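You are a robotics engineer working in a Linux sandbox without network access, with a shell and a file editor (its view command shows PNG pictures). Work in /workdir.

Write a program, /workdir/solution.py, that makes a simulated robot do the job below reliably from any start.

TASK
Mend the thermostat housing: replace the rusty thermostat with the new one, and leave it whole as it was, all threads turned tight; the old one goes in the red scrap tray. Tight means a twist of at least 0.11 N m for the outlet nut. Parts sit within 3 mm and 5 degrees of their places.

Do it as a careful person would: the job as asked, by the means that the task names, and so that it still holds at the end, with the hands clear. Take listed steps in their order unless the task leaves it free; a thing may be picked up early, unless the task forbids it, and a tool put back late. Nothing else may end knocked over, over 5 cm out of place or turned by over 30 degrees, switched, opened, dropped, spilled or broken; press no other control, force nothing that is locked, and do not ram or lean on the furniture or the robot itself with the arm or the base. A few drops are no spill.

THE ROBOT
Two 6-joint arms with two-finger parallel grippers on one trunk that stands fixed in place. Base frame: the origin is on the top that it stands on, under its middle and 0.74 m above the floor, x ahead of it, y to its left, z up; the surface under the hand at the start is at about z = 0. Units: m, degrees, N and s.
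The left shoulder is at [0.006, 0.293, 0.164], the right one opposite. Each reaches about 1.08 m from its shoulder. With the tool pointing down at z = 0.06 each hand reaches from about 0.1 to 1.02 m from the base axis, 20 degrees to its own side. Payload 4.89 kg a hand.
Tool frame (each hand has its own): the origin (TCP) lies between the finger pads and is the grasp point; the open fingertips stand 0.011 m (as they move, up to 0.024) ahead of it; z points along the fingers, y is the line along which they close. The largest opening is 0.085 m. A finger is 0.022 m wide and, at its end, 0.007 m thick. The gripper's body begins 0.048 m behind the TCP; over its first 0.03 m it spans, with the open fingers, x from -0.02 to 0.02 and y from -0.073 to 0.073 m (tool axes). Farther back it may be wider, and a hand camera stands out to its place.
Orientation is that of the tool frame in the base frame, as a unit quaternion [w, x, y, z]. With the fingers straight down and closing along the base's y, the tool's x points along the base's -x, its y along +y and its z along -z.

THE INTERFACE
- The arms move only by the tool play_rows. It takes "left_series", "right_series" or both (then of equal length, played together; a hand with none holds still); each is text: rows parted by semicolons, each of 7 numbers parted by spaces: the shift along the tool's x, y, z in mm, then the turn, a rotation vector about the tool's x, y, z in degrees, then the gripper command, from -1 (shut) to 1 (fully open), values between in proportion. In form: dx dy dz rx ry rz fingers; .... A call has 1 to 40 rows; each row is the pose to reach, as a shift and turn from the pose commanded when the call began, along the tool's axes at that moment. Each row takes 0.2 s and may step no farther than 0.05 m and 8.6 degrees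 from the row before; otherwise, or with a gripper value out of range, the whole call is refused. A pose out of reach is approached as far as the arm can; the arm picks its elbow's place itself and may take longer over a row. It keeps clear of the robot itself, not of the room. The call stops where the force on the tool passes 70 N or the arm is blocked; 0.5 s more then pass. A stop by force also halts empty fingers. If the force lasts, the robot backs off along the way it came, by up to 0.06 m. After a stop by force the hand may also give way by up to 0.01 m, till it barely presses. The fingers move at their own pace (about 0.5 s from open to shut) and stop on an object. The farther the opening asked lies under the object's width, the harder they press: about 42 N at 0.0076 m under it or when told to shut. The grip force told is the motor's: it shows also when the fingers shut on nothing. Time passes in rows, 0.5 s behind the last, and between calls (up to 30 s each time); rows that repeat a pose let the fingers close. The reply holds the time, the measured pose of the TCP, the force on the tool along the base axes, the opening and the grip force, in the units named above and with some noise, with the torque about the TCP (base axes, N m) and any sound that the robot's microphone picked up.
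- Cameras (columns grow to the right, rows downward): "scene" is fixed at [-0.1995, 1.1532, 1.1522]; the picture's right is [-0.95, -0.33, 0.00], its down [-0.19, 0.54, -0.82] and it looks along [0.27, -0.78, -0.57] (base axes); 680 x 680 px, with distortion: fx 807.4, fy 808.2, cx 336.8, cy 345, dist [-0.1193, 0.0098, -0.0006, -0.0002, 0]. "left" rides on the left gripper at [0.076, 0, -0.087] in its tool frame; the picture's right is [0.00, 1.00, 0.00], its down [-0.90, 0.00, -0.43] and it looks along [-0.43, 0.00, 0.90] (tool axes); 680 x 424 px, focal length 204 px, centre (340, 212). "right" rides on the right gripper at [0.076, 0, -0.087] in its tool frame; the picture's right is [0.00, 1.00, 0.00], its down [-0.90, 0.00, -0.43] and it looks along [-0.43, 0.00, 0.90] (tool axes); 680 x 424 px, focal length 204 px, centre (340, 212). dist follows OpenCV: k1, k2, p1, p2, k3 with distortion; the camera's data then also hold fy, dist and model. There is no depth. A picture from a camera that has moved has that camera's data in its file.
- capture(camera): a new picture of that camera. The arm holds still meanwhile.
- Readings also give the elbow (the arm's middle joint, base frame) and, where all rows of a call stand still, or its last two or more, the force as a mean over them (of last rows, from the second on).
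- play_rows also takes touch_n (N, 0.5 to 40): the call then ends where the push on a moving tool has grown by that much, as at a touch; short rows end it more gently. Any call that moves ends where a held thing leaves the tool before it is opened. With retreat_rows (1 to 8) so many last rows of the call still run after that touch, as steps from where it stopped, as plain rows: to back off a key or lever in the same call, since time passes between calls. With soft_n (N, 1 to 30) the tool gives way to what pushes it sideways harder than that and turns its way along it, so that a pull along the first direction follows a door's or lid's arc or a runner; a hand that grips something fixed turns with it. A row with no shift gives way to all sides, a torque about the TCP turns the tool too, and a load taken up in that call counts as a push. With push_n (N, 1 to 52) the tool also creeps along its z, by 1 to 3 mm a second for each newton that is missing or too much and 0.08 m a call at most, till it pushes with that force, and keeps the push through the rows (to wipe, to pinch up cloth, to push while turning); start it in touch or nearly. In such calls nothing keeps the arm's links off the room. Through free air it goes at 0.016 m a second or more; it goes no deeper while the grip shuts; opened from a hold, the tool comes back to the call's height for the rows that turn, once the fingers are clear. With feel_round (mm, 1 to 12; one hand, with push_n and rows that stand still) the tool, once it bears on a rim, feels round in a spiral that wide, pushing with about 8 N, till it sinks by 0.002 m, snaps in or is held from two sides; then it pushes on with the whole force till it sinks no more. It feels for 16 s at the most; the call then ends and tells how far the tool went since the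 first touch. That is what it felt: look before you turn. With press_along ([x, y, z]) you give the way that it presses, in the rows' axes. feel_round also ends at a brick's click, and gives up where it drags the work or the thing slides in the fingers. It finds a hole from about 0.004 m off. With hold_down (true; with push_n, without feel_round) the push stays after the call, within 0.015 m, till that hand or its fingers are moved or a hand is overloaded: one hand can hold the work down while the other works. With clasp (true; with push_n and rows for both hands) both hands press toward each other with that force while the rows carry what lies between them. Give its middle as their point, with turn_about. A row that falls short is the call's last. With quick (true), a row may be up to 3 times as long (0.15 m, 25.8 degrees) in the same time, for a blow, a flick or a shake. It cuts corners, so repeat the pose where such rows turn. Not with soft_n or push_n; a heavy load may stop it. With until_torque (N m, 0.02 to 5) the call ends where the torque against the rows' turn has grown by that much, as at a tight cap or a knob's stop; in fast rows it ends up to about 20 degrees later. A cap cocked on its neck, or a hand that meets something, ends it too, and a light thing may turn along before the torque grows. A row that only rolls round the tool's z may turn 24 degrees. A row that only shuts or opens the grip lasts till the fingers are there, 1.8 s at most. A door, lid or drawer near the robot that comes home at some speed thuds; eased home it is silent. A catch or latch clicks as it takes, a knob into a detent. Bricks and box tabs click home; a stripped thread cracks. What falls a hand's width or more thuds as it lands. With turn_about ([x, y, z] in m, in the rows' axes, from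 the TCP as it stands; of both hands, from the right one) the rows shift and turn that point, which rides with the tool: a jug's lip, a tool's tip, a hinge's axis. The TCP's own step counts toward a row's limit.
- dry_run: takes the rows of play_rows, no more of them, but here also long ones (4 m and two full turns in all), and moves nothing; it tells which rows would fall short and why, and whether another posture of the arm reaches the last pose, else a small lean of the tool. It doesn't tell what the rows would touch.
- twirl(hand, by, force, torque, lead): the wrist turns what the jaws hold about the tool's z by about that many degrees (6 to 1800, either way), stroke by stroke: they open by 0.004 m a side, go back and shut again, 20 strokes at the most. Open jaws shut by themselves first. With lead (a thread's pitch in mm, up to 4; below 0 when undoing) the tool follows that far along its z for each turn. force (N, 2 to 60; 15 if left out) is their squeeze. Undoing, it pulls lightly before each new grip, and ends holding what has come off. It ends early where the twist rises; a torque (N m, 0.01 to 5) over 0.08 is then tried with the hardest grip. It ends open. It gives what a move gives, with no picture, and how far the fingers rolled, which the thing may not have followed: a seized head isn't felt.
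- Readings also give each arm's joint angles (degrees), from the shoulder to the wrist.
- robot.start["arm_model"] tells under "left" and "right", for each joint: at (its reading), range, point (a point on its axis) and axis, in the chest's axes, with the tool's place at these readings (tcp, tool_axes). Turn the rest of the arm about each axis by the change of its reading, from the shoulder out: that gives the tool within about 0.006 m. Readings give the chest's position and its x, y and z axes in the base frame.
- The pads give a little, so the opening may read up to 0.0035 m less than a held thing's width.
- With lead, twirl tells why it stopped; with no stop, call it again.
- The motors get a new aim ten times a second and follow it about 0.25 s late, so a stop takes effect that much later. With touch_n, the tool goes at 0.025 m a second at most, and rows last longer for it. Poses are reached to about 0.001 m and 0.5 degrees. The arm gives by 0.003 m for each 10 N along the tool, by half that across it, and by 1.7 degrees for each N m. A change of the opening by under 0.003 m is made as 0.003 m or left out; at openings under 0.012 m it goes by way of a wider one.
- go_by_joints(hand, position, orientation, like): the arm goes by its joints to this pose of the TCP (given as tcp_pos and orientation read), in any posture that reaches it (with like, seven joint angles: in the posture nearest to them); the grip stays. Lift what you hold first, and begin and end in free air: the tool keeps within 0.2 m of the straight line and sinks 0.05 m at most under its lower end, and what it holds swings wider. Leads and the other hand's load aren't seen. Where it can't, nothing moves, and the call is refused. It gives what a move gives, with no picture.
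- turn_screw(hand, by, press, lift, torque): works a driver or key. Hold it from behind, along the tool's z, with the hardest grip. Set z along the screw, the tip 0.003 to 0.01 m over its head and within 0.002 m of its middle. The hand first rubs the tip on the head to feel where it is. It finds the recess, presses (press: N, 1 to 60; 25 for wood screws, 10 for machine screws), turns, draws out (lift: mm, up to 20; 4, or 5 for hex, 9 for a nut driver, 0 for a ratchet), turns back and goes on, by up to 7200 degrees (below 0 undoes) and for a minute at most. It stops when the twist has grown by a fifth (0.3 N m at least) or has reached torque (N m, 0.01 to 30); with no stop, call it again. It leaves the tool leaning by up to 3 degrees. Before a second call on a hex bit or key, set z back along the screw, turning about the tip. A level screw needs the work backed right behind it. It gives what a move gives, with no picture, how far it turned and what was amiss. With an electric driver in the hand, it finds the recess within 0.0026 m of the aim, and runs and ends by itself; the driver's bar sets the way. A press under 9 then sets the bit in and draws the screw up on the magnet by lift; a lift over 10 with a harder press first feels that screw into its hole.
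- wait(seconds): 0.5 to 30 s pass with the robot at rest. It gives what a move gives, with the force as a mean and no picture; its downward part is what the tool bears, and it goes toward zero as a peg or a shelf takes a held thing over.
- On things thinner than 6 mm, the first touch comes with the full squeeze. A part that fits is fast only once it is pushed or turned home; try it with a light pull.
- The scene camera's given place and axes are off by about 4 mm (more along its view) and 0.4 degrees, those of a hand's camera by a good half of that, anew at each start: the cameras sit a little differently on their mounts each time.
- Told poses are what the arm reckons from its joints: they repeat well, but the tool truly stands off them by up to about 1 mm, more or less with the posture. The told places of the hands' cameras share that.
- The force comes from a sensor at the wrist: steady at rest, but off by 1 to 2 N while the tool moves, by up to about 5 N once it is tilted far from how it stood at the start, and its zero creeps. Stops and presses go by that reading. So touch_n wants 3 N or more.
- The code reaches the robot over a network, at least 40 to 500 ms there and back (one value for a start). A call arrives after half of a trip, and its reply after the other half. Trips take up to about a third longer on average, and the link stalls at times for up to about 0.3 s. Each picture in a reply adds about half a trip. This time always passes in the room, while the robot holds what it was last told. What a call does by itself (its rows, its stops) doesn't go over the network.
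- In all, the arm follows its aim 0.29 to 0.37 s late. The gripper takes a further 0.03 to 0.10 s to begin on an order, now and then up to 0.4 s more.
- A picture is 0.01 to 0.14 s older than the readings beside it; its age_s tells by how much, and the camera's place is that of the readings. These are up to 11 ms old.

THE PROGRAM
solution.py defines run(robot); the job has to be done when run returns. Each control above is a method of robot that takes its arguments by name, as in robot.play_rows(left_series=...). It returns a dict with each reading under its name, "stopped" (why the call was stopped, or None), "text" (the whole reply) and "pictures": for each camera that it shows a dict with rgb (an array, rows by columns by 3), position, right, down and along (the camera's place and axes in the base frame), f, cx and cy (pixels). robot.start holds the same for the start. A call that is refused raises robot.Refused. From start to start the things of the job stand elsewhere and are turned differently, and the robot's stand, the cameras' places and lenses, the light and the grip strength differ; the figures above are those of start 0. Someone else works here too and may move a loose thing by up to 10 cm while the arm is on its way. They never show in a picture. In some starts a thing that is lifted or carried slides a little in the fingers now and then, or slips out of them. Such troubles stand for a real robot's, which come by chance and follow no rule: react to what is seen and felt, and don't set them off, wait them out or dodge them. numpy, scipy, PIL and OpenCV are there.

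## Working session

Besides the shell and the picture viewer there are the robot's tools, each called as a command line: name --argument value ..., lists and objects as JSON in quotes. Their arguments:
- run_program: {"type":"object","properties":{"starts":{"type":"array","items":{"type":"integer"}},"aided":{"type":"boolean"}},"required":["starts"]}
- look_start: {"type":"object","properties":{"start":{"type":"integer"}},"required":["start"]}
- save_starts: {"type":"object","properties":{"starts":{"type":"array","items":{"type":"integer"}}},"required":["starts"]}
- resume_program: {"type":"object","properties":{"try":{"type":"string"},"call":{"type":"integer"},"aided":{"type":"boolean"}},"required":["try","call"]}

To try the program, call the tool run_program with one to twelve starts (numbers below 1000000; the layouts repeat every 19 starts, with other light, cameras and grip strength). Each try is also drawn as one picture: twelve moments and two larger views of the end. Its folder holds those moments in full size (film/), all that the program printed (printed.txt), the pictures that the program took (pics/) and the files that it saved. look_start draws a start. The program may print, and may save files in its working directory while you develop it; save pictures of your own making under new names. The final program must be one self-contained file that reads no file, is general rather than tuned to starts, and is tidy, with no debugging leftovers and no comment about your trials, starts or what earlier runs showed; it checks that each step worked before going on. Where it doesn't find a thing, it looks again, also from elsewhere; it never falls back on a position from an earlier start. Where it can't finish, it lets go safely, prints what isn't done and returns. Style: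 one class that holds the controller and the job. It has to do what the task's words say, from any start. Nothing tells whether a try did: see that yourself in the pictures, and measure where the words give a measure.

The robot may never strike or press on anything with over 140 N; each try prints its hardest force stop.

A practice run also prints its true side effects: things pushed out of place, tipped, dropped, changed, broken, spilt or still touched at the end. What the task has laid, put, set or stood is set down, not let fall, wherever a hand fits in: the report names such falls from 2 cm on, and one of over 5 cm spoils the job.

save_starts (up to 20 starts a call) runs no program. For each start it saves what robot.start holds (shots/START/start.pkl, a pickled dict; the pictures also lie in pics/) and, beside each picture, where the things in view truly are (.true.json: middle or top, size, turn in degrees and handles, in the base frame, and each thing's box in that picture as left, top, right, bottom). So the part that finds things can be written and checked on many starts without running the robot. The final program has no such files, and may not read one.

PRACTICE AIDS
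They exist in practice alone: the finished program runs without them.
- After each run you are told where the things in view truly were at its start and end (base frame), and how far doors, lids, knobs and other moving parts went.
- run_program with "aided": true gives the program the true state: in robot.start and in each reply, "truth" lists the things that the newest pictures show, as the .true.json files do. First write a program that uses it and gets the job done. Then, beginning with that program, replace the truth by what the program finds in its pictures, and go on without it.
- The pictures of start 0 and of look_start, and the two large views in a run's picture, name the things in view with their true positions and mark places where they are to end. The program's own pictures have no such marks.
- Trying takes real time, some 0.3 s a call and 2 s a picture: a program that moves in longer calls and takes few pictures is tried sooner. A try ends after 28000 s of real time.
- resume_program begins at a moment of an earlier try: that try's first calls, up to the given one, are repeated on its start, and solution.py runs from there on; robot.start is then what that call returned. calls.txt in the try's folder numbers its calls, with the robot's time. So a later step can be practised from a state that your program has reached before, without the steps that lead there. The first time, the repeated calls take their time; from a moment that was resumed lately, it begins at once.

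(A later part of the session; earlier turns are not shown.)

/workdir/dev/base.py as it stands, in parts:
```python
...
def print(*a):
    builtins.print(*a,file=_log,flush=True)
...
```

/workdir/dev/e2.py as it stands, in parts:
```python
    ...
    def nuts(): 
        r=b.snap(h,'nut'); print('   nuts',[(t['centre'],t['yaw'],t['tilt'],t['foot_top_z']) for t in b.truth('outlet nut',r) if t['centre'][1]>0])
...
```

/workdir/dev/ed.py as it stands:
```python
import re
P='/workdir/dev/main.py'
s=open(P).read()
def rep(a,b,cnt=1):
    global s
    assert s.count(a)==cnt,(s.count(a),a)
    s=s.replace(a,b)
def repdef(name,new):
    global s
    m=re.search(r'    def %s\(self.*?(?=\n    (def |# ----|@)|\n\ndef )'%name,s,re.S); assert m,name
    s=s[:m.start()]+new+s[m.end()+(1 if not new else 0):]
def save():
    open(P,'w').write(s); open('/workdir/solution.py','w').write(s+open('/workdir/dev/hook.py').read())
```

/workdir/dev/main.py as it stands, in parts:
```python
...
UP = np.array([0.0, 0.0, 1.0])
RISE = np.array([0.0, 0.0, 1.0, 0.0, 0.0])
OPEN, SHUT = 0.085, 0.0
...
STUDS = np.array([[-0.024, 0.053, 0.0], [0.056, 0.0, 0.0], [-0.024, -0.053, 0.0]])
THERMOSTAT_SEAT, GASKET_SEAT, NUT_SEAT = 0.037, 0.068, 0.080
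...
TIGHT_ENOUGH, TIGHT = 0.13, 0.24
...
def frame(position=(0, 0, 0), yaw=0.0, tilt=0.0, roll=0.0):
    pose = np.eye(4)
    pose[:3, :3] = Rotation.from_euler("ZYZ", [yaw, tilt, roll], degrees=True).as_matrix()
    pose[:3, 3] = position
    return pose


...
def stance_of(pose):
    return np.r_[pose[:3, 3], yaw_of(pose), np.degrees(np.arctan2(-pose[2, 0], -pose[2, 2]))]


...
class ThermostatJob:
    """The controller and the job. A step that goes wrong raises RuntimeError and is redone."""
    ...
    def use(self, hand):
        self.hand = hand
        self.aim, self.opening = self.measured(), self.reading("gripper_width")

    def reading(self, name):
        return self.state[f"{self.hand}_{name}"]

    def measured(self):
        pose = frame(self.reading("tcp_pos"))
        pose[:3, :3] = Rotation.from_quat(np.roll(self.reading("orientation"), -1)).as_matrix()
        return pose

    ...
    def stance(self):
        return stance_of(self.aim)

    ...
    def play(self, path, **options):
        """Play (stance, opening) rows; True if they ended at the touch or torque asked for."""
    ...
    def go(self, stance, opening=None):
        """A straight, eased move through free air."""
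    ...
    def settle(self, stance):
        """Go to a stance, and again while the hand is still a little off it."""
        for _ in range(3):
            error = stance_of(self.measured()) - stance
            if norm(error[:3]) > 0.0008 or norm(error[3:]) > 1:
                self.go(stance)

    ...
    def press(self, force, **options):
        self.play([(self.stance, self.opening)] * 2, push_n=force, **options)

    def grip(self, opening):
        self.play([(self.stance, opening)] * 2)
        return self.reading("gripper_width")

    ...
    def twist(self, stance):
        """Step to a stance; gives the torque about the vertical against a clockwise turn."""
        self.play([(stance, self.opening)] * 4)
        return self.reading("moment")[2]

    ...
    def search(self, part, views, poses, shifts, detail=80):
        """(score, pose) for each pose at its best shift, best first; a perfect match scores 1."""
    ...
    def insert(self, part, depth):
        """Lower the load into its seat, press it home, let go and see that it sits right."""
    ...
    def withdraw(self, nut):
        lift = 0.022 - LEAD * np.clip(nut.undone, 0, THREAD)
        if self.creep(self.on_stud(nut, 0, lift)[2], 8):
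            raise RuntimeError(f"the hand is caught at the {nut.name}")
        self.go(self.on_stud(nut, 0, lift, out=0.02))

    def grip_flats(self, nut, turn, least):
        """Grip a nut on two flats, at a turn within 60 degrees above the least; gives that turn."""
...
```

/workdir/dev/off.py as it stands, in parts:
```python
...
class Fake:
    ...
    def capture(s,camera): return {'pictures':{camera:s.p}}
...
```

```bash
cd /workdir/dev && cat > a.py <<'E'
import re,glob,numpy as np
out={0:[],1:[],2:[]}
for f in sorted(glob.glob('/workdir/runs/02[234]_*/log.txt')):
    L=open(f).read().split('\n')
    ends={}
    for l in L:
        m=re.search(r'END outlet nut \[(.*?)\] (\S+)',l)
        if m:
            p=np.array(m[1].split(),float); ends[1 if p[0]>0 else 0 if p[1]>0 else 2]=float(m[2])%60
    row=[]
    for k,name in enumerate(('left','far','right')):
        I=[i for i,l in enumerate(L) if f'> tighten {name}' in l]
        if not I: continue
        S=[];cum=0;last=None;zs=[]
        for l in L[I[-1]+1:]:
            if not l.startswith('   '): break
            m=re.search(r'\. \S+ (\d+) \[.*?\] \[\s*(\S+).*Mz (\S+) w (\S+) (\S+)',l)
            if not m: continue
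            n,yaw,mz,w,g=map(float,m.groups())
            if w>0.016: last=None; zs.append(mz); continue
            if last is not None: cum+=last-yaw
            last=yaw
            if n==4: S.append((cum,mz,w,g))
        S=np.array(S); S[:,1]-=np.mean(zs); ok=S[:,2]<0.01345; c=S[ok][-1,0]
        T=S[ok&(S[:,0]>c-18)]; a,b=np.polyfit(T[:,0]-c,T[:,1],1)
        row.append('yaw %2.0f end %.2f slope %.4f max %.2f'%(ends.get(k,-1),b,a,S[:,1].max()))
    if row: print(f[-10:-8],'F%.0f'%S[-1,3],' | '.join(row))
E
python3 a.py; cd ..; cat dev/main.py > solution.py && cat >> solution.py <<'E'


def run(robot):
    j = ThermostatJob(robot); j.use("left")
    def show(tag): print(tag, round(stance_of(j.measured())[3], 1), j.reading("moment")[2], j.reading("gripper_width"), j.reading("gripper_force"))
    def true(): print('   true', [(t['yaw']) for t in robot.capture(camera='left')['truth'] if t['name'] == 'outlet nut' and t['centre'][2] > 0.05])
    show("start"); true()
    s = j.stance.copy(); j.opening = SHUT
    for turn in range(-3, -25, -3):
        j.twist(s + [0, 0, 0, turn, 0]); show(turn)
    j.grip(0.023); true()
    j.go(s + [0, 0, 0, 9, 0]); j.grip(SHUT); show('regrip')
    r = robot.twirl(hand="left", by=30, force=60, torque=0.2, lead=1.25)
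    print(r["text"][-900:]); true()
E
```

```text
38 F37 yaw 43 end 0.22 slope 0.0100 max 0.25 | yaw 47 end 0.22 slope 0.0111 max 0.25 | yaw 50 end 0.21 slope 0.0111 max 0.27
41 F30 yaw 44 end 0.15 slope 0.0088 max 0.22 | yaw 46 end 0.18 slope 0.0087 max 0.21 | yaw 54 end 0.18 slope 0.0087 max 0.24
39 F38 yaw 42 end 0.24 slope 0.0107 max 0.25 | yaw 46 end 0.24 slope 0.0114 max 0.28 | yaw 50 end 0.25 slope 0.0107 max 0.25
40 F41 yaw 41 end 0.24 slope 0.0125 max 0.26 | yaw 42 end 0.19 slope 0.0071 max 0.27 | yaw 50 end 0.25 slope 0.0125 max 0.26
42 F34 yaw 42 end 0.18 slope 0.0070 max 0.28 | yaw 47 end 0.18 slope 0.0111 max 0.25 | yaw 53 end 0.21 slope 0.0126 max 0.23
43 F44 yaw 42 end 0.24 slope 0.0147 max 0.27 | yaw 48 end 0.22 slope 0.0140 max 0.26 | yaw 51 end 0.25 slope 0.0163 max 0.24
44 F35 yaw 57 end 0.20 slope 0.0119 max 0.26 | yaw  2 end 0.20 slope 0.0085 max 0.23 | yaw 10 end 0.21 slope 0.0131 max 0.27
45 F44 yaw 39 end 0.26 slope 0.0099 max 0.31 | yaw 44 end 0.26 slope 0.0119 max 0.28 | yaw 50 end 0.27 slope 0.0152 max 0.27
46 F26 yaw 46 end 0.14 slope 0.0082 max 0.14 | yaw 50 end 0.12 slope 0.0063 max 0.18 | yaw 53 end 0.19 slope 0.0107 max 0.18
47 F41 yaw 41 end 0.27 slope 0.0139 max 0.28 | yaw 49 end 0.24 slope 0.0121 max 0.29 | yaw 52 end 0.24 slope 0.0137 max 0.25
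48 F42 yaw 43 end 0.24 slope 0.0129 max 0.24 | yaw 42 end 0.20 slope 0.0076 max 0.28 | yaw 49 end 0.24 slope 0.0104 max 0.25
49 F26 yaw 47 end 0.16 slope 0.0067 max 0.20 | yaw 51 end 0.16 slope 0.0090 max 0.22 | yaw 53 end 0.19 slope 0.0104 max 0.22
50 F41 yaw 39 end 0.21 slope 0.0108 max 0.35 | yaw 46 end 0.23 slope 0.0098 max 0.26 | yaw 51 end 0.25 slope 0.0132 max 0.26
51 F21 yaw 47 end 0.14 slope 0.0097 max 0.17 | yaw 53 end 0.13 slope 0.0079 max 0.14 | yaw 56 end 0.10 slope 0.0059 max 0.13
53 F40 yaw 43 end 0.24 slope 0.0110 max 0.27 | yaw 44 end 0.27 slope 0.0114 max 0.31 | yaw 51 end 0.22 slope 0.0124 max 0.23
54 F38 yaw 43 end 0.21 slope 0.0101 max 0.24 | yaw 44 end 0.19 slope 0.0089 max 0.24 | yaw 48 end 0.23 slope 0.0106 max 0.25
55 F32 yaw 59 end 0.18 slope 0.0107 max 0.25 | yaw  4 end 0.18 slope 0.0109 max 0.19 | yaw  9 end 0.22 slope 0.0131 max 0.22
56 F33 yaw 41 end 0.21 slope 0.0104 max 0.25 | yaw 45 end 0.22 slope 0.0102 max 0.24 | yaw 52 end 0.26 slope 0.0148 max 0.26
```

resume_program --try "037_start69" --call 526 --aided true

```text
start 69: the program ran to its end; ended at 1095 s after 15 calls; force stops 0; side effects: none; picture: runs/039_start69/film.png
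truly, at the start (base frame, m): new thermostat middle [0.309, 0.041, 0.026], turned 9.0 degrees; outlet gasket middle [0.235, -0.08, 0.077], turned -90.0 degrees; water outlet middle [0.246, -0.08, 0.109], turned -90.0 degrees; outlet nut middle [0.286, -0.08, 0.086], turned -90.0 degrees; outlet nut middle [0.206, -0.027, 0.086], turned -90.0 degrees; outlet nut middle [0.206, -0.133, 0.086], turned -90.0 degrees; red scrap tray top [0.249, -0.293, 0.004], turned -57.0 degrees; leaflet middle [0.48, -0.097, 0.133], turned -89.0 degrees
truly, at the end (base frame, m): outlet gasket middle [0.236, -0.08, 0.077], turned -90.0 degrees; water outlet middle [0.246, -0.08, 0.109], turned -90.0 degrees; outlet nut middle [0.206, -0.027, 0.086], turned -72.0 degrees; outlet nut middle [0.332, -0.248, 0.006], turned -121.0 degrees; rusty thermostat middle [0.249, -0.294, 0.03], turned -90.0 degrees; red scrap tray top [0.249, -0.293, 0.004], turned -57.0 degrees; thermostat stand middle [0.18, 0.17, 0.017], turned -90.0 degrees; leaflet middle [0.48, -0.097, 0.133], turned -89.0 degrees; red scrap tray middle [0.249, -0.293, 0.014], turned -57.0 degrees
start -52.0 0.11 0.0141 19.6
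   true [-72.0]
-3 -55.0 0.13 0.0144 19.1
-6 -58.0 0.05 0.0144 19.9
-9 -60.9 0.07 0.0148 19.9
-12 -64.1 0.07 0.0148 19.8
-15 -66.7 0.05 0.0148 19.3
-18 -70.0 0.02 0.0148 20.0
-21 -72.8 -0.01 0.0148 20.1
-24 -76.1 0.0 0.0148 20.0
   true [-72.0]
regrip -43.1 0.03 0.0133 19.3
time: 1094.6
left_tcp_pos: [0.206, -0.0271, 0.108]
left_orientation: [-0.001, 0.595, 0.804, 0.0]
left_ft_force: [-1.0, 1.8, 0.5]
left_mean force: [-0.86, 2.13, 0.78]
left_moment: [-0.24, -0.14, -0.02]
left_gripper_width: 0.0213
left_gripper_force: 0.1
left_joint angles: [55.3, 5.3, 0.0, 121.9, 127.1, 89.9, -17.7]
left_elbow: [0.0761, 0.3838, 0.5869]
right_tcp_pos: [-0.3064, -0.6958, 0.4524]
right_orientation: [0.002, 0.929, 0.371, -0.005]
right_ft_force: [-0.8, -1.0, 0.5]
right_mean force: [-0.66, -1.11, 0.5]
right_moment: [0.15, -0.12, 0.01]
right_gripper_width: 0.0851
right_gripper_force: 0.0
right_joint angles: [-160.2, -5.6, 0.0, 79.8, 74.7, 89.7, -23.7]
right_elbow: [0.1013, -0.4128, 0.587]
chest position: [-0.0, -0.0, 0.1642]
chest axes: [[1.0, 0.0, 0.0], [0.0, 1.0, 0.0], [0.0, 0.0, 1.0]]
fingers rolled: 30.0
strokes: 1
   true [-72.0]
```

```bash
cd /workdir; cat dev/main.py > solution.py && cat >> solution.py <<'E'


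def run(robot):
    j = ThermostatJob(robot); j.use("left")
    def show(tag): print(tag, round(stance_of(j.measured())[3], 1), j.reading("moment")[2], j.reading("gripper_width"), j.reading("gripper_force"), [l for l in j.state['text'].split('\n') if 'sound' in l])
    def true(): print('   true', [(t['yaw']) for t in robot.capture(camera='left')['truth'] if t['name'] == 'outlet nut' and t['centre'][2] > 0.05])
    s = j.stance.copy(); j.opening = SHUT
    for turn in (8, 12, 16, 23, 23):
        j.grip(0.023); j.go(s + [0, 0, 0, 9, 0]); j.grip(SHUT); show('regrip')
        j.twist(s + [0, 0, 0, 9 - turn, 0]); show(turn); j.grip(0.023); true()
E
```

```text
(no output)
```

resume_program --try "037_start69" --call 526 --aided true

```text
start 69: the program ran to its end; ended at 1107 s after 30 calls; force stops 0; side effects: none; picture: runs/040_start69/film.png
truly, at the start (base frame, m): new thermostat middle [0.309, 0.041, 0.026], turned 9.0 degrees; outlet gasket middle [0.235, -0.08, 0.077], turned -90.0 degrees; water outlet middle [0.246, -0.08, 0.109], turned -90.0 degrees; outlet nut middle [0.286, -0.08, 0.086], turned -90.0 degrees; outlet nut middle [0.206, -0.027, 0.086], turned -90.0 degrees; outlet nut middle [0.206, -0.133, 0.086], turned -90.0 degrees; red scrap tray top [0.249, -0.293, 0.004], turned -57.0 degrees; leaflet middle [0.48, -0.097, 0.133], turned -89.0 degrees
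truly, at the end (base frame, m): outlet gasket middle [0.236, -0.08, 0.077], turned -90.0 degrees; water outlet middle [0.246, -0.08, 0.109], turned -90.0 degrees; outlet nut middle [0.206, -0.027, 0.086], turned -72.0 degrees; outlet nut middle [0.332, -0.248, 0.006], turned -121.0 degrees; rusty thermostat middle [0.249, -0.294, 0.03], turned -90.0 degrees; red scrap tray top [0.249, -0.293, 0.004], turned -57.0 degrees; thermostat stand middle [0.18, 0.17, 0.017], turned -90.0 degrees; leaflet middle [0.48, -0.097, 0.133], turned -89.0 degrees; red scrap tray middle [0.249, -0.293, 0.014], turned -57.0 degrees
regrip -43.1 0.03 0.0133 20.1 []
8 -50.9 0.11 0.0141 20.1 []
   true [-72.0]
regrip -42.9 0.03 0.0133 19.9 []
12 -54.7 0.07 0.0144 19.5 []
   true [-72.0]
regrip -42.8 0.01 0.0133 19.7 []
16 -58.6 0.08 0.0144 19.4 []
   true [-72.0]
regrip -42.9 0.0 0.0133 19.5 []
23 -65.9 0.01 0.0148 19.7 []
   true [-72.0]
regrip -42.8 0.02 0.0133 19.6 []
23 -65.8 0.01 0.0148 20.0 []
   true [-72.0]
```

```bash
cd /workdir; cat dev/main.py > solution.py && cat >> solution.py <<'E'


def run(robot):
    j = ThermostatJob(robot); j.use("left")
    def show(tag): print(tag, round(stance_of(j.measured())[3], 1), j.reading('tcp_pos')[2], j.reading('ft_force'), j.reading("moment")[2], j.reading("gripper_width"), j.reading("gripper_force"), [l for l in j.state['text'].split('\n') if 'sound' in l])
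    def true(): print('   true', [(t['yaw']) for t in robot.capture(camera='left')['truth'] if t['name'] == 'outlet nut' and t['centre'][2] > 0.05])
    s = j.stance.copy(); j.opening = SHUT
    for force in (8, 15):
        j.grip(0.023); j.go(s + [0, 0, 0, 9, 0]); j.grip(SHUT); show('regrip')
        j.press(force); show('press'); j.press(force); show('press')
        for k in range(6):
            j.play([(j.stance - [0, 0, 0, 2.5, 0], SHUT)] * 4, push_n=force); show(k)
        j.go(j.stance + RISE * (s[2] - j.stance[2])); j.grip(0.023); true()
E
```

```text
(no output)
```

resume_program --try "037_start69" --call 526 --aided true

```text
start 69: the program ran to its end; ended at 1107 s after 28 calls; force stops 0; side effects: wj stat outlet is still touched; picture: runs/041_start69/film.png
truly, at the start (base frame, m): new thermostat middle [0.309, 0.041, 0.026], turned 9.0 degrees; outlet gasket middle [0.235, -0.08, 0.077], turned -90.0 degrees; water outlet middle [0.246, -0.08, 0.109], turned -90.0 degrees; outlet nut middle [0.286, -0.08, 0.086], turned -90.0 degrees; outlet nut middle [0.206, -0.027, 0.086], turned -90.0 degrees; outlet nut middle [0.206, -0.133, 0.086], turned -90.0 degrees; red scrap tray top [0.249, -0.293, 0.004], turned -57.0 degrees; leaflet middle [0.48, -0.097, 0.133], turned -89.0 degrees
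truly, at the end (base frame, m): outlet gasket middle [0.236, -0.08, 0.077], turned -90.0 degrees; water outlet middle [0.246, -0.08, 0.109], turned -90.0 degrees; outlet nut middle [0.333, -0.167, 0.006], turned -90.0 degrees; outlet nut middle [0.206, -0.027, 0.086], turned -74.0 degrees; outlet nut middle [0.332, -0.248, 0.006], turned -121.0 degrees; rusty thermostat middle [0.249, -0.294, 0.03], turned -90.0 degrees; red scrap tray top [0.249, -0.293, 0.004], turned -57.0 degrees; thermostat stand middle [0.18, 0.17, 0.017], turned -90.0 degrees; leaflet middle [0.48, -0.097, 0.133], turned -89.0 degrees; red scrap tray middle [0.249, -0.293, 0.014], turned -57.0 degrees
regrip -43.0 0.1076 [-0.2, 2.8, 0.7] 0.02 0.0133 20.1 []
press -43.0 0.1076 [-2.1, 5.0, 11.0] 0.02 0.0133 20.0 []
press -42.9 0.1075 [-1.7, 4.5, 8.7] 0.03 0.0133 19.5 []
0 -45.4 0.1073 [-1.8, 3.5, 6.7] 0.13 0.0133 19.7 []
1 -47.6 0.1072 [-2.5, 3.8, 9.2] 0.1 0.0137 19.5 []
2 -50.4 0.1069 [-1.9, 4.1, 9.2] 0.1 0.0141 19.4 []
3 -52.8 0.1065 [-2.0, 3.9, 9.1] 0.1 0.0141 19.8 []
4 -55.2 0.1063 [0.9, 0.2, 6.0] 0.08 0.0144 19.6 []
5 -58.0 0.106 [0.3, 0.9, 7.8] 0.08 0.0144 19.7 []
   true [-72.0]
regrip -43.1 0.1071 [-2.2, 0.1, 0.8] 0.02 0.0133 19.4 []
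press -43.0 0.1062 [-4.6, 1.9, 13.9] 0.02 0.0133 20.2 []
press -43.0 0.1061 [-4.3, 1.9, 13.3] 0.02 0.0133 19.9 []
0 -45.3 0.106 [-3.8, 1.0, 15.8] 0.16 0.0133 20.1 []
1 -47.5 0.1059 [-3.1, 1.0, 15.2] 0.14 0.0137 20.3 []
2 -50.1 0.1058 [-3.6, 0.5, 15.7] 0.17 0.0137 19.8 []
3 -52.5 0.1058 [-3.6, 0.0, 15.3] 0.13 0.0141 19.8 []
4 -55.0 0.1058 [-2.3, -0.1, 12.4] 0.11 0.0141 19.5 []
5 -57.9 0.1057 [-3.3, -0.1, 12.8] 0.14 0.0144 19.4 []
   true [-74.0]
```

```bash
cd /workdir; cp dev/main.py solution.py
```

```text
(no output)
```

```bash
cd /workdir; cat dev/main.py > solution.py && cat >> solution.py <<'E'


def run(robot):
    j = ThermostatJob(robot); j.use("left")
    def show(tag): print(tag, round(stance_of(j.measured())[3], 1), j.reading('tcp_pos'), j.reading('ft_force')[2], j.reading("moment")[2], j.reading("gripper_width"), *[l for l in j.state['text'].split('\n') if not l.startswith(('time','left_','right_','chest'))])
    def true(): print('   true', [(t['yaw']) for t in robot.capture(camera='left')['truth'] if t['name'] == 'outlet nut' and t['centre'][2] > 0.05])
    s = j.stance.copy(); j.opening = SHUT
    for force, back in ((30, 9), (30, 5)):
        j.grip(0.023); j.settle(s + [0, 0, 0, back, 0]); j.grip(SHUT); show('regrip')
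        j.press(force); show('press')
        for k in range(6):
            j.play([(j.stance - [0, 0, 0, 2.5, 0], SHUT)] * 4, push_n=force); show(k)
            if j.reading('gripper_width') > 0.0138: break
        j.play([(j.stance, SHUT)] * 3); show('hold')
        j.settle(j.stance + RISE * (s[2] - j.stance[2])); show('up'); j.grip(0.023); show('open'); true()
E
```

```text
(no output)
```

resume_program --try "037_start69" --call 526 --aided true

```text
start 69: the program ran to its end; ended at 1108 s after 30 calls; force stops 0; side effects: none; picture: runs/042_start69/film.png
truly, at the start (base frame, m): new thermostat middle [0.309, 0.041, 0.026], turned 9.0 degrees; outlet gasket middle [0.235, -0.08, 0.077], turned -90.0 degrees; water outlet middle [0.246, -0.08, 0.109], turned -90.0 degrees; outlet nut middle [0.286, -0.08, 0.086], turned -90.0 degrees; outlet nut middle [0.206, -0.027, 0.086], turned -90.0 degrees; outlet nut middle [0.206, -0.133, 0.086], turned -90.0 degrees; red scrap tray top [0.249, -0.293, 0.004], turned -57.0 degrees; leaflet middle [0.48, -0.097, 0.133], turned -89.0 degrees
truly, at the end (base frame, m): outlet gasket middle [0.236, -0.08, 0.077], turned -90.0 degrees; water outlet middle [0.246, -0.08, 0.109], turned -90.0 degrees; outlet nut middle [0.333, -0.167, 0.006], turned -90.0 degrees; outlet nut middle [0.206, -0.027, 0.086], turned -77.0 degrees; outlet nut middle [0.332, -0.248, 0.006], turned -121.0 degrees; rusty thermostat middle [0.249, -0.294, 0.03], turned -90.0 degrees; red scrap tray top [0.249, -0.293, 0.004], turned -57.0 degrees; thermostat stand middle [0.18, 0.17, 0.017], turned -90.0 degrees; leaflet middle [0.48, -0.097, 0.133], turned -89.0 degrees; red scrap tray middle [0.249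, -0.293, 0.014], turned -57.0 degrees
regrip -43.0 [0.2061, -0.027, 0.1076] 0.7 0.02 0.0133 left joints allow a turn about the tool's z of: [180.0, -160.0]
press -42.9 [0.2064, -0.0272, 0.1059] 23.9 0.06 0.0133 left joints allow a turn about the tool's z of: [180.0, -160.0]
0 -45.2 [0.2065, -0.0273, 0.1058] 29.9 0.19 0.0133 left joints allow a turn about the tool's z of: [180.0, -160.0]
1 -47.6 [0.2065, -0.0274, 0.1058] 29.8 0.21 0.0133 left joints allow a turn about the tool's z of: [180.0, -160.0]
2 -50.4 [0.2066, -0.0276, 0.1058] 30.4 0.16 0.0137 left joints allow a turn about the tool's z of: [180.0, -170.0]
3 -52.6 [0.2066, -0.0277, 0.1057] 31.5 0.15 0.0137 left joints allow a turn about the tool's z of: [170.0, -170.0]
4 -55.2 [0.2066, -0.0281, 0.1056] 29.4 0.17 0.0141 left joints allow a turn about the tool's z of: [170.0, -170.0]
hold -55.4 [0.2066, -0.0281, 0.1056] 29.1 0.12 0.0141 left joints allow a turn about the tool's z of: [170.0, -170.0]
up -55.5 [0.2066, -0.0282, 0.1057] 10.2 0.11 0.0141 left joints allow a turn about the tool's z of: [170.0, -170.0]
open -55.5 [0.2059, -0.0265, 0.104] 8.3 0.02 0.0236 left joints allow a turn about the tool's z of: [170.0, -170.0]
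   true [-76.0]
regrip -47.0 [0.2058, -0.0269, 0.1081] 0.6 0.01 0.0133 left joints allow a turn about the tool's z of: [180.0, -160.0]
press -47.0 [0.2062, -0.0272, 0.106] 20.9 0.06 0.0133 left joints allow a turn about the tool's z of: [180.0, -160.0]
0 -49.4 [0.2063, -0.0274, 0.1059] 29.1 0.18 0.0133 left joints allow a turn about the tool's z of: [180.0, -170.0]
1 -51.8 [0.2064, -0.0275, 0.1058] 28.7 0.15 0.0137 left joints allow a turn about the tool's z of: [170.0, -170.0]
2 -54.4 [0.2066, -0.0277, 0.1058] 29.3 0.14 0.0141 left joints allow a turn about the tool's z of: [170.0, -170.0]
hold -54.4 [0.2066, -0.0277, 0.1058] 28.4 0.12 0.0141 left joints allow a turn about the tool's z of: [170.0, -170.0]
up -54.6 [0.2065, -0.0276, 0.1058] 15.3 0.17 0.0141 left joints allow a turn about the tool's z of: [170.0, -170.0]
open -54.5 [0.2065, -0.0276, 0.1058] 1.0 -0.02 0.0228 left joints allow a turn about the tool's z of: [170.0, -170.0]
   true [-77.0]
```

```bash
cd /workdir; cp dev/main.py solution.py
```

```text
(no output)
```

```bash
cd /workdir/dev && cat > e.py <<'E'
import sys; sys.path.insert(0,'/workdir/dev')
from ed import *
repdef('twist','''    def twist(self, turn, **options):
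        """Turn the hand clockwise by a small step; gives the torque against that."""
        self.play([(self.stance - [0, 0, 0, turn, 0], self.opening)] * 4, **options)
        return self.reading("moment")[2]
''')
repdef('tighten','''    def slow_stroke(self, nut, turn, **bearing):
        """Turn a nut on till it resists firmly, the jaws ride up its corners or the stroke ends.

        Gives the turn reached and the greatest twist. With push_n, the fingertips bear on the
        nut's collar meanwhile, so that their friction adds to the twist of the jaws.
        """
        self.grip(nut.opening)
        zero = self.twist(0)
        turn = self.grip_flats(nut, turn, -20)
        riding, hardest = max(self.reading("gripper_width") + 0.0005, 0.0138), 0
        if bearing:
            self.twist(0, **bearing)
        while turn > -40 and hardest < TIGHT and self.reading("gripper_width") < riding:
            step = 2.5 if bearing or hardest >= 0.06 else 5
            turn, hardest = turn - step, max(hardest, self.twist(step, **bearing) - zero)
        if bearing:
            self.twist(0, push_n=2)
        return turn, hardest

    def tighten(self, nut):
        """Turn a nut tight, bearing down on it if the jaws alone give way; gives the twist."""
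        turn = 30
        for _ in range(45):
            turn, hardest = self.slow_stroke(nut, turn)
            if turn > -40 and hardest < TIGHT:
                turn, hardest = self.slow_stroke(nut, turn + 7, push_n=30)
            if hardest >= (TIGHT_ENOUGH if turn > -40 else TIGHT):
                return hardest
            nut.undone -= 60
        raise RuntimeError(f"the {nut.name} doesn't come tight")
''')
save()
E
python3 e.py; awk 'length>100' main.py; diff main_v8.py main.py | grep -c '^[<>]'; cd ..; cat dev/main.py > solution.py && cat >> solution.py <<'E'


def run(robot):
    j = ThermostatJob(robot); j.use("left")
    def show(tag): print(tag, round(stance_of(j.measured())[3], 1), j.reading('tcp_pos')[2], j.reading('ft_force'), j.reading("moment")[2], j.reading("gripper_width"))
    tw = j.twist
    def twist(t, **k):
        r = tw(t, **k)
        if k or r > 0.07 or not t: show((t, *k.values()))
        return r
    j.twist = twist
    j.housing = frame([0.23, -0.08, 0]); nut = j.nuts[0]; nut.seat = j.housing @ frame(STUDS[0] + UP * NUT_SEAT); nut.undone = 120
    print(j.tighten(nut)); j.grip(nut.opening); show('open'); j.withdraw(nut); show('out')
E
```

```text
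37
```

resume_program --try "037_start69" --call 479

```text
start 69: the program ran to its end; ended at 1089 s after 60 calls; force stops 0; side effects: none; picture: runs/043_start69/film.png
truly, at the start (base frame, m): new thermostat middle [0.309, 0.041, 0.026], turned 9.0 degrees; outlet gasket middle [0.235, -0.08, 0.077], turned -90.0 degrees; water outlet middle [0.246, -0.08, 0.109], turned -90.0 degrees; outlet nut middle [0.286, -0.08, 0.086], turned -90.0 degrees; outlet nut middle [0.206, -0.027, 0.086], turned -90.0 degrees; outlet nut middle [0.206, -0.133, 0.086], turned -90.0 degrees; red scrap tray top [0.249, -0.293, 0.004], turned -57.0 degrees; leaflet middle [0.48, -0.097, 0.133], turned -89.0 degrees
truly, at the end (base frame, m): new thermostat middle [0.23, -0.08, 0.063], turned -90.0 degrees; outlet gasket middle [0.236, -0.08, 0.077], turned -90.0 degrees; water outlet middle [0.246, -0.08, 0.109], turned -90.0 degrees; outlet nut middle [0.333, -0.167, 0.006], turned -90.0 degrees; outlet nut middle [0.332, -0.248, 0.006], turned -121.0 degrees; rusty thermostat middle [0.249, -0.294, 0.03], turned -90.0 degrees; red scrap tray top [0.249, -0.293, 0.004], turned -57.0 degrees; thermostat stand middle [0.18, 0.17, 0.017], turned -90.0 degrees; leaflet middle [0.48, -0.097, 0.133], turned -89.0 degrees; red scrap tray middle [0.249, -0.293, 0.014], turned -57.0 degrees
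(0,) -95.6 0.1071 [-0.7, 1.7, 0.4] -0.01 0.0232
(0,) -105.4 0.1084 [-0.4, 2.0, 0.1] 0.0 0.0236
(5,) -100.3 0.1082 [-0.5, 0.9, 0.9] 0.09 0.0133
(2.5,) -102.8 0.1082 [-0.8, 1.6, 0.2] 0.1 0.0133
(2.5,) -105.1 0.1082 [-1.0, 2.4, 0.9] 0.21 0.0137
(0,) -105.7 0.1082 [-0.7, 2.4, 0.6] 0.0 0.0228
(5,) -44.4 0.108 [-1.0, 2.0, 0.7] 0.14 0.0133
(2.5,) -46.9 0.108 [-0.2, 1.5, 1.3] 0.13 0.0137
(2.5,) -49.2 0.108 [-0.4, 1.8, 1.1] 0.14 0.0141
(0,) -49.7 0.108 [-0.3, 1.6, 1.4] 0.02 0.0228
(0, 30) -42.8 0.1059 [-5.0, 8.8, 29.5] 0.04 0.0133
(2.5, 30) -44.7 0.1059 [-4.7, 9.0, 29.7] 0.16 0.0133
(2.5, 30) -47.4 0.1059 [-5.1, 8.9, 29.3] 0.21 0.0133
(2.5, 30) -49.7 0.1058 [-5.0, 7.6, 29.3] 0.22 0.0137
(2.5, 30) -52.2 0.1058 [-3.9, 9.1, 30.2] 0.16 0.0137
(2.5, 30) -54.9 0.1057 [-2.5, 6.8, 29.0] 0.18 0.0141
(0, 2) -55.0 0.1057 [1.4, 0.9, 4.1] 0.1 0.0141
0.2
open -55.0 0.1048 [-0.7, 2.5, 0.5] -0.01 0.0232
out -65.5 0.1295 [-0.8, 2.2, 0.3] 0.0 0.0232
```

```bash
cd /workdir; cp dev/main.py solution.py
```

```text
(no output)
```

```bash
cd /workdir && cp dev/main.py dev/main_v9.py && cmp solution.py dev/main.py && tail -3 solution.py
```

```text
def run(robot):
    ThermostatJob(robot).run()
```

run_program --starts '[71,72,73,74,75,76,77,78,79,80,81,82]' --aided false

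```text
start 71: the program ran to its end; ended at 1585 s after 809 calls; force stops 0; side effects: none; picture: runs/044_start71/film.png
truly, at the start (base frame, m): outlet gasket middle [0.335, 0.07, 0.077], turned -90.0 degrees; water outlet middle [0.346, 0.07, 0.109], turned -90.0 degrees; outlet nut middle [0.386, 0.07, 0.086], turned -90.0 degrees; outlet nut middle [0.306, 0.123, 0.086], turned -90.0 degrees; outlet nut middle [0.306, 0.017, 0.086], turned -90.0 degrees; leaflet middle [0.542, 0.165, 0.133], turned -86.0 degrees; thermostat stand middle [0.28, 0.32, 0.017], turned -90.0 degrees
truly, at the end (base frame, m): outlet gasket middle [0.336, 0.07, 0.076], turned -90.0 degrees; water outlet middle [0.346, 0.07, 0.109], turned -90.0 degrees; outlet nut middle [0.386, 0.07, 0.086], turned -15.0 degrees; outlet nut middle [0.306, 0.123, 0.086], turned -78.0 degrees; outlet nut middle [0.306, 0.017, 0.086], turned -69.0 degrees; rusty thermostat middle [0.219, -0.156, 0.03], turned -90.0 degrees; leaflet middle [0.542, 0.165, 0.133], turned -86.0 degrees; thermostat stand middle [0.28, 0.32, 0.017], turned -90.0 degrees; red scrap tray middle [0.22, -0.157, 0.014], turned -70.0 degrees
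The left nut is tight at 0.23 N m.
The far nut is tight at 0.25 N m.
The right nut is tight at 0.24 N m.
The job is done.

start 72: the program ran to its end; ended at 1736 s after 809 calls; force stops 0; side effects: none; picture: runs/044_start72/film.png
truly, at the start (base frame, m): new thermostat middle [0.347, 0.136, 0.026], turned 154.0 degrees; outlet gasket middle [0.285, 0.02, 0.077], turned -90.0 degrees; water outlet middle [0.296, 0.02, 0.109], turned -90.0 degrees; outlet nut middle [0.336, 0.02, 0.086], turned -90.0 degrees; outlet nut middle [0.256, 0.073, 0.086], turned -90.0 degrees; outlet nut middle [0.256, -0.033, 0.086], turned -90.0 degrees; leaflet middle [0.523, -0.001, 0.133], turned -94.0 degrees; thermostat stand middle [0.23, 0.27, 0.017], turned -90.0 degrees; leaflet middle [0.826, 0.1, 0.133], turned 90.0 degrees
truly, at the end (base frame, m): outlet gasket middle [0.286, 0.02, 0.077], turned -90.0 degrees; water outlet middle [0.296, 0.02, 0.109], turned -90.0 degrees; outlet nut middle [0.336, 0.02, 0.086], turned -69.0 degrees; outlet nut middle [0.256, 0.073, 0.086], turned -17.0 degrees; outlet nut middle [0.256, -0.033, 0.086], turned -7.0 degrees; rusty thermostat middle [0.127, -0.114, 0.03], turned -90.0 degrees; red scrap tray top [0.127, -0.114, 0.004], turned -109.0 degrees; leaflet middle [0.523, -0.001, 0.133], turned -94.0 degrees; red scrap tray middle [0.127, -0.114, 0.014], turned -109.0 degrees; thermostat stand middle [0.23, 0.27, 0.017], turned -90.0 degrees
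The left nut is tight at 0.19 N m.
The far nut is tight at 0.27 N m.
The right nut is tight at 0.21 N m.
The job is done.

start 73: the program ran to its end; ended at 1761 s after 795 calls; force stops 0; side effects: none; picture: runs/044_start73/film.png
truly, at the start (base frame, m): new thermostat middle [0.438, -0.003, 0.026], turned 60.0 degrees; outlet gasket middle [0.335, 0.07, 0.077], turned -90.0 degrees; water outlet middle [0.346, 0.07, 0.109], turned -90.0 degrees; outlet nut middle [0.386, 0.07, 0.086], turned -90.0 degrees; outlet nut middle [0.306, 0.123, 0.086], turned -90.0 degrees; outlet nut middle [0.306, 0.017, 0.086], turned -90.0 degrees; leaflet middle [0.616, 0.019, 0.133], turned -91.0 degrees; thermostat stand middle [0.28, 0.32, 0.017], turned -90.0 degrees
truly, at the end (base frame, m): outlet gasket middle [0.336, 0.069, 0.076], turned -90.0 degrees; water outlet middle [0.346, 0.069, 0.109], turned -90.0 degrees; outlet nut middle [0.386, 0.07, 0.086], turned -16.0 degrees; outlet nut middle [0.306, 0.123, 0.086], turned -79.0 degrees; outlet nut middle [0.306, 0.017, 0.086], turned -10.0 degrees; rusty thermostat middle [0.147, 0.045, 0.03], turned -135.0 degrees; red scrap tray top [0.147, 0.045, 0.004], turned 74.0 degrees; red scrap tray middle [0.147, 0.045, 0.014], turned 74.0 degrees; leaflet middle [0.616, 0.019, 0.133], turned -91.0 degrees; thermostat stand middle [0.28, 0.32, 0.017], turned -90.0 degrees
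The left nut is tight at 0.26 N m.
The far nut is tight at 0.26 N m.
The right nut is tight at 0.28 N m.
The job is done.

start 74: the program ran to its end; ended at 1628 s after 765 calls; force stops 0; side effects: none; picture: runs/044_start74/film.png
truly, at the start (base frame, m): new thermostat middle [0.375, 0.231, 0.026], turned -36.0 degrees; outlet gasket middle [0.335, 0.07, 0.077], turned -90.0 degrees; water outlet middle [0.346, 0.07, 0.109], turned -90.0 degrees; outlet nut middle [0.386, 0.07, 0.086], turned -90.0 degrees; outlet nut middle [0.306, 0.123, 0.086], turned -90.0 degrees; outlet nut middle [0.306, 0.017, 0.086], turned -90.0 degrees; leaflet middle [0.602, 0.032, 0.133], turned -85.0 degrees; thermostat stand middle [0.28, 0.32, 0.017], turned -90.0 degrees
truly, at the end (base frame, m): outlet gasket middle [0.335, 0.07, 0.077], turned -90.0 degrees; water outlet middle [0.346, 0.07, 0.109], turned -90.0 degrees; outlet nut middle [0.386, 0.07, 0.086], turned -14.0 degrees; outlet nut middle [0.306, 0.123, 0.086], turned -76.0 degrees; outlet nut middle [0.306, 0.017, 0.086], turned -6.0 degrees; rusty thermostat middle [0.148, -0.139, 0.03], turned -90.0 degrees; red scrap tray top [0.149, -0.14, 0.004], turned -123.0 degrees; leaflet middle [0.602, 0.032, 0.133], turned -85.0 degrees; thermostat stand middle [0.28, 0.32, 0.017], turned -90.0 degrees; red scrap tray middle [0.149, -0.14, 0.014], turned -123.0 degrees
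The left nut is tight at 0.28 N m.
The far nut is tight at 0.29 N m.
The right nut is tight at 0.24 N m.
The job is done.

start 75: the program ran to its end; ended at 1980 s after 883 calls; force stops 0; side effects: none; picture: runs/044_start75/film.png
truly, at the start (base frame, m): new thermostat middle [0.145, 0.145, 0.026], turned -100.0 degrees; outlet gasket middle [0.285, 0.12, 0.077], turned -90.0 degrees; water outlet middle [0.296, 0.12, 0.109], turned -90.0 degrees; outlet nut middle [0.336, 0.12, 0.086], turned -90.0 degrees; outlet nut middle [0.256, 0.173, 0.086], turned -90.0 degrees; outlet nut middle [0.256, 0.067, 0.086], turned -90.0 degrees; red scrap tray top [0.154, -0.126, 0.004], turned -80.0 degrees; leaflet middle [0.466, 0.229, 0.133], turned -89.0 degrees
truly, at the end (base frame, m): outlet gasket middle [0.286, 0.121, 0.077], turned -90.0 degrees; water outlet middle [0.296, 0.121, 0.109], turned -90.0 degrees; outlet nut middle [0.336, 0.12, 0.086], turned -72.0 degrees; outlet nut middle [0.256, 0.173, 0.086], turned -19.0 degrees; outlet nut middle [0.256, 0.067, 0.086], turned -10.0 degrees; rusty thermostat middle [0.154, -0.126, 0.03], turned -90.0 degrees; red scrap tray top [0.154, -0.126, 0.004], turned -80.0 degrees; leaflet middle [0.465, 0.229, 0.133], turned -89.0 degrees; thermostat stand middle [0.23, 0.37, 0.017], turned -90.0 degrees; red scrap tray middle [0.154, -0.126, 0.014], turned -80.0 degrees
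Trouble: the left nut slipped out of the fingers
Trouble: stopped in row 24 (left hand): the arm was blocked (forearm on something outside); the commanded pose is now the measured one
The left nut is tight at 0.27 N m.
The far nut is tight at 0.28 N m.
The right nut is tight at 0.28 N m.
The job is done.

start 76: the program ran to its end; ended at 1728 s after 799 calls; force stops 0; side effects: none; picture: runs/044_start76/film.png
truly, at the start (base frame, m): new thermostat middle [0.447, -0.027, 0.026], turned -93.0 degrees; outlet gasket middle [0.335, -0.03, 0.077], turned -90.0 degrees; water outlet middle [0.346, -0.03, 0.109], turned -90.0 degrees; outlet nut middle [0.386, -0.03, 0.086], turned -90.0 degrees; outlet nut middle [0.306, 0.023, 0.086], turned -90.0 degrees; outlet nut middle [0.306, -0.083, 0.086], turned -90.0 degrees; red scrap tray top [0.147, -0.08, 0.004], turned 108.0 degrees; leaflet middle [0.613, -0.059, 0.133], turned -90.0 degrees; leaflet middle [0.876, 0.05, 0.133], turned 90.0 degrees; thermostat stand middle [0.28, 0.22, 0.017], turned -90.0 degrees
truly, at the end (base frame, m): outlet gasket middle [0.336, -0.03, 0.077], turned -90.0 degrees; water outlet middle [0.346, -0.03, 0.109], turned -90.0 degrees; outlet nut middle [0.386, -0.03, 0.086], turned -74.0 degrees; outlet nut middle [0.306, 0.023, 0.086], turned -78.0 degrees; outlet nut middle [0.306, -0.083, 0.086], turned -4.0 degrees; rusty thermostat middle [0.147, -0.08, 0.03], turned -90.0 degrees; red scrap tray top [0.147, -0.08, 0.004], turned 108.0 degrees; red scrap tray middle [0.147, -0.08, 0.014], turned 108.0 degrees; leaflet middle [0.613, -0.059, 0.133], turned -90.0 degrees; thermostat stand middle [0.28, 0.22, 0.017], turned -90.0 degrees
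The left nut is tight at 0.27 N m.
The far nut is tight at 0.19 N m.
The right nut is tight at 0.19 N m.
The job is done.

start 77: the program ran to its end; ended at 927 s after 425 calls; force stops 0; side effects: none; picture: runs/044_start77/film.png
truly, at the start (base frame, m): new thermostat middle [0.208, 0.24, 0.026], turned -78.0 degrees; outlet gasket middle [0.335, 0.12, 0.077], turned -90.0 degrees; water outlet middle [0.346, 0.12, 0.109], turned -90.0 degrees; outlet nut middle [0.386, 0.12, 0.086], turned -90.0 degrees; outlet nut middle [0.306, 0.173, 0.086], turned -90.0 degrees; outlet nut middle [0.306, 0.067, 0.086], turned -90.0 degrees; red scrap tray top [0.351, -0.182, 0.004], turned -125.0 degrees; leaflet middle [0.613, 0.229, 0.133], turned -93.0 degrees; red scrap tray middle [0.351, -0.182, 0.014], turned -125.0 degrees
truly, at the end (base frame, m): new thermostat middle [0.208, 0.24, 0.026], turned -78.0 degrees; outlet gasket middle [0.577, -0.135, 0.009], turned -75.0 degrees; water outlet middle [0.587, -0.132, 0.041], turned -75.0 degrees; outlet nut middle [0.444, 0.055, 0.006], turned -91.0 degrees; outlet nut middle [0.172, 0.12, 0.006], turned -60.0 degrees; outlet nut middle [0.204, -0.008, 0.006], turned -120.0 degrees; rusty thermostat middle [0.348, -0.217, 0.026], turned -66.0 degrees; red scrap tray top [0.35, -0.183, 0.004], turned -125.0 degrees; red scrap tray middle [0.35, -0.183, 0.014], turned -125.0 degrees; air flow sensor middle [0.29, -0.34, 0.013], turned 1.0 degrees
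Trouble: the rusty thermostat slipped out of the fingers
Trouble: the fingers met something over the rusty thermostat
Trouble: the fingers met something over the rusty thermostat
Trouble: the fingers met something over the rusty thermostat
Trouble: the fingers met something over the rusty thermostat
Not done: put the rusty thermostat in the scrap tray; fit the new thermostat; lay the left nut ready; lay the far nut ready; lay the right nut ready; put the gasket and the outlet back; screw the left nut on tight; screw the far nut on tight; screw the right nut on tight; look the mended housing over

start 78: the program ran to its end; ended at 1666 s after 817 calls; force stops 0; side effects: none; picture: runs/044_start78/film.png
truly, at the start (base frame, m): new thermostat middle [0.405, 0.146, 0.026], turned 59.0 degrees; outlet gasket middle [0.285, 0.12, 0.077], turned -90.0 degrees; water outlet middle [0.296, 0.12, 0.109], turned -90.0 degrees; outlet nut middle [0.336, 0.12, 0.086], turned -90.0 degrees; outlet nut middle [0.256, 0.173, 0.086], turned -90.0 degrees; outlet nut middle [0.256, 0.067, 0.086], turned -90.0 degrees; rusty thermostat middle [0.28, 0.12, 0.063], turned -90.0 degrees; red scrap tray top [0.372, -0.151, 0.004], turned -127.0 degrees; leaflet middle [0.577, 0.143, 0.133], turned -90.0 degrees; red scrap tray middle [0.372, -0.151, 0.014], turned -127.0 degrees
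truly, at the end (base frame, m): new thermostat middle [0.28, 0.12, 0.063], turned -90.0 degrees; outlet gasket middle [0.285, 0.12, 0.077], turned -90.0 degrees; water outlet middle [0.296, 0.12, 0.109], turned -90.0 degrees; outlet nut middle [0.336, 0.12, 0.086], turned -70.0 degrees; outlet nut middle [0.256, 0.173, 0.086], turned -74.0 degrees; outlet nut middle [0.256, 0.067, 0.086], turned 51.0 degrees; rusty thermostat middle [0.372, -0.15, 0.03], turned -90.0 degrees; red scrap tray top [0.372, -0.151, 0.004], turned -127.0 degrees; leaflet middle [0.577, 0.143, 0.133], turned -90.0 degrees; thermostat stand middle [0.23, 0.37, 0.017], turned -90.0 degrees; red scrap tray middle [0.372, -0.151, 0.014], turned -127.0 degrees
The left nut is tight at 0.25 N m.
The far nut is tight at 0.26 N m.
The right nut is tight at 0.22 N m.
The job is done.

start 79: the program ran to its end; ended at 1892 s after 792 calls; force stops 0; side effects: none; picture: runs/044_start79/film.png
truly, at the start (base frame, m): new thermostat middle [0.164, -0.017, 0.026], turned -48.0 degrees; outlet gasket middle [0.285, -0.03, 0.077], turned -90.0 degrees; water outlet middle [0.296, -0.03, 0.109], turned -90.0 degrees; outlet nut middle [0.336, -0.03, 0.086], turned -90.0 degrees; outlet nut middle [0.256, 0.023, 0.086], turned -90.0 degrees; outlet nut middle [0.256, -0.083, 0.086], turned -90.0 degrees; leaflet middle [0.487, -0.096, 0.133], turned -90.0 degrees; leaflet middle [0.826, 0.05, 0.133], turned 90.0 degrees
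truly, at the end (base frame, m): outlet gasket middle [0.286, -0.03, 0.077], turned -90.0 degrees; water outlet middle [0.296, -0.03, 0.109], turned -90.0 degrees; outlet nut middle [0.336, -0.03, 0.086], turned -75.0 degrees; outlet nut middle [0.256, 0.023, 0.086], turned -80.0 degrees; outlet nut middle [0.256, -0.083, 0.086], turned -8.0 degrees; rusty thermostat middle [0.234, -0.282, 0.03], turned -90.0 degrees; leaflet middle [0.487, -0.096, 0.133], turned -90.0 degrees; thermostat stand middle [0.23, 0.22, 0.017], turned -90.0 degrees; red scrap tray middle [0.234, -0.282, 0.014], turned -82.0 degrees
The left nut is tight at 0.29 N m.
The far nut is tight at 0.22 N m.
The right nut is tight at 0.24 N m.
The job is done.

start 80: the program ran to its end; ended at 1711 s after 863 calls; force stops 0; side effects: none; picture: runs/044_start80/film.png
truly, at the start (base frame, m): new thermostat middle [0.272, 0.281, 0.026], turned 27.0 degrees; outlet gasket middle [0.235, 0.07, 0.077], turned -90.0 degrees; water outlet middle [0.246, 0.07, 0.109], turned -90.0 degrees; outlet nut middle [0.286, 0.07, 0.086], turned -90.0 degrees; outlet nut middle [0.206, 0.123, 0.086], turned -90.0 degrees; outlet nut middle [0.206, 0.017, 0.086], turned -90.0 degrees; red scrap tray top [0.198, -0.184, 0.004], turned -101.0 degrees; label feeder middle [0.979, -0.23, 0.038], turned 90.0 degrees; order label middle [1.005, -0.23, 0.075], turned 90.0 degrees; leaflet middle [0.459, 0.148, 0.133], turned -82.0 degrees
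truly, at the end (base frame, m): outlet gasket middle [0.235, 0.07, 0.077], turned -90.0 degrees; water outlet middle [0.245, 0.07, 0.109], turned -90.0 degrees; outlet nut middle [0.286, 0.07, 0.086], turned -14.0 degrees; outlet nut middle [0.206, 0.123, 0.086], turned -77.0 degrees; outlet nut middle [0.206, 0.017, 0.086], turned -66.0 degrees; rusty thermostat middle [0.199, -0.184, 0.03], turned -90.0 degrees; red scrap tray top [0.198, -0.184, 0.004], turned -101.0 degrees; leaflet middle [0.459, 0.148, 0.133], turned -82.0 degrees; thermostat stand middle [0.18, 0.32, 0.017], turned -90.0 degrees; red scrap tray middle [0.198, -0.184, 0.014], turned -101.0 degrees
The left nut is tight at 0.25 N m.
The far nut is tight at 0.31 N m.
The right nut is tight at 0.25 N m.
The job is done.

start 81: the program ran to its end; ended at 1686 s after 788 calls; force stops 0; side effects: none; picture: runs/044_start81/film.png
truly, at the start (base frame, m): new thermostat middle [0.199, 0.055, 0.026], turned -74.0 degrees; outlet gasket middle [0.335, 0.07, 0.077], turned -90.0 degrees; water outlet middle [0.346, 0.07, 0.109], turned -90.0 degrees; outlet nut middle [0.386, 0.07, 0.086], turned -90.0 degrees; outlet nut middle [0.306, 0.123, 0.086], turned -90.0 degrees; outlet nut middle [0.306, 0.017, 0.086], turned -90.0 degrees; red scrap tray top [0.381, -0.221, 0.004], turned -76.0 degrees; leaflet middle [0.558, 0.128, 0.133], turned -103.0 degrees; red scrap tray middle [0.381, -0.221, 0.014], turned -76.0 degrees; thermostat stand middle [0.28, 0.32, 0.017], turned -90.0 degrees
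truly, at the end (base frame, m): outlet gasket middle [0.335, 0.07, 0.077], turned -90.0 degrees; water outlet middle [0.346, 0.07, 0.109], turned -90.0 degrees; outlet nut middle [0.386, 0.07, 0.086], turned -14.0 degrees; outlet nut middle [0.306, 0.123, 0.086], turned -18.0 degrees; outlet nut middle [0.306, 0.017, 0.086], turned -25.0 degrees; rusty thermostat middle [0.381, -0.221, 0.03], turned -90.0 degrees; red scrap tray top [0.381, -0.221, 0.004], turned -76.0 degrees; leaflet middle [0.558, 0.128, 0.133], turned -103.0 degrees; thermostat stand middle [0.28, 0.32, 0.017], turned -90.0 degrees; red scrap tray middle [0.381, -0.221, 0.014], turned -76.0 degrees
The left nut is tight at 0.27 N m.
The far nut is tight at 0.25 N m.
The right nut is tight at 0.28 N m.
The job is done.

start 82: the program ran to its end; ended at 1757 s after 830 calls; force stops 0; side effects: none; picture: runs/044_start82/film.png
truly, at the start (base frame, m): new thermostat middle [0.086, 0.156, 0.026], turned -41.0 degrees; outlet gasket middle [0.285, 0.12, 0.077], turned -90.0 degrees; water outlet middle [0.296, 0.12, 0.109], turned -90.0 degrees; outlet nut middle [0.336, 0.12, 0.086], turned -90.0 degrees; outlet nut middle [0.256, 0.173, 0.086], turned -90.0 degrees; outlet nut middle [0.256, 0.067, 0.086], turned -90.0 degrees; red scrap tray top [0.29, -0.105, 0.004], turned -109.0 degrees; leaflet middle [0.524, 0.202, 0.133], turned -75.0 degrees; thermostat stand middle [0.23, 0.37, 0.017], turned -90.0 degrees
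truly, at the end (base frame, m): outlet gasket middle [0.286, 0.12, 0.076], turned -90.0 degrees; water outlet middle [0.296, 0.119, 0.109], turned -90.0 degrees; outlet nut middle [0.336, 0.12, 0.086], turned -16.0 degrees; outlet nut middle [0.256, 0.173, 0.086], turned -81.0 degrees; outlet nut middle [0.256, 0.067, 0.086], turned 50.0 degrees; rusty thermostat middle [0.29, -0.105, 0.03], turned -90.0 degrees; red scrap tray top [0.29, -0.105, 0.004], turned -109.0 degrees; leaflet middle [0.524, 0.202, 0.133], turned -75.0 degrees; red scrap tray middle [0.29, -0.105, 0.014], turned -109.0 degrees; thermostat stand middle [0.23, 0.37, 0.017], turned -90.0 degrees
The left nut is tight at 0.29 N m.
The far nut is tight at 0.28 N m.
The right nut is tight at 0.24 N m.
The job is done.
```

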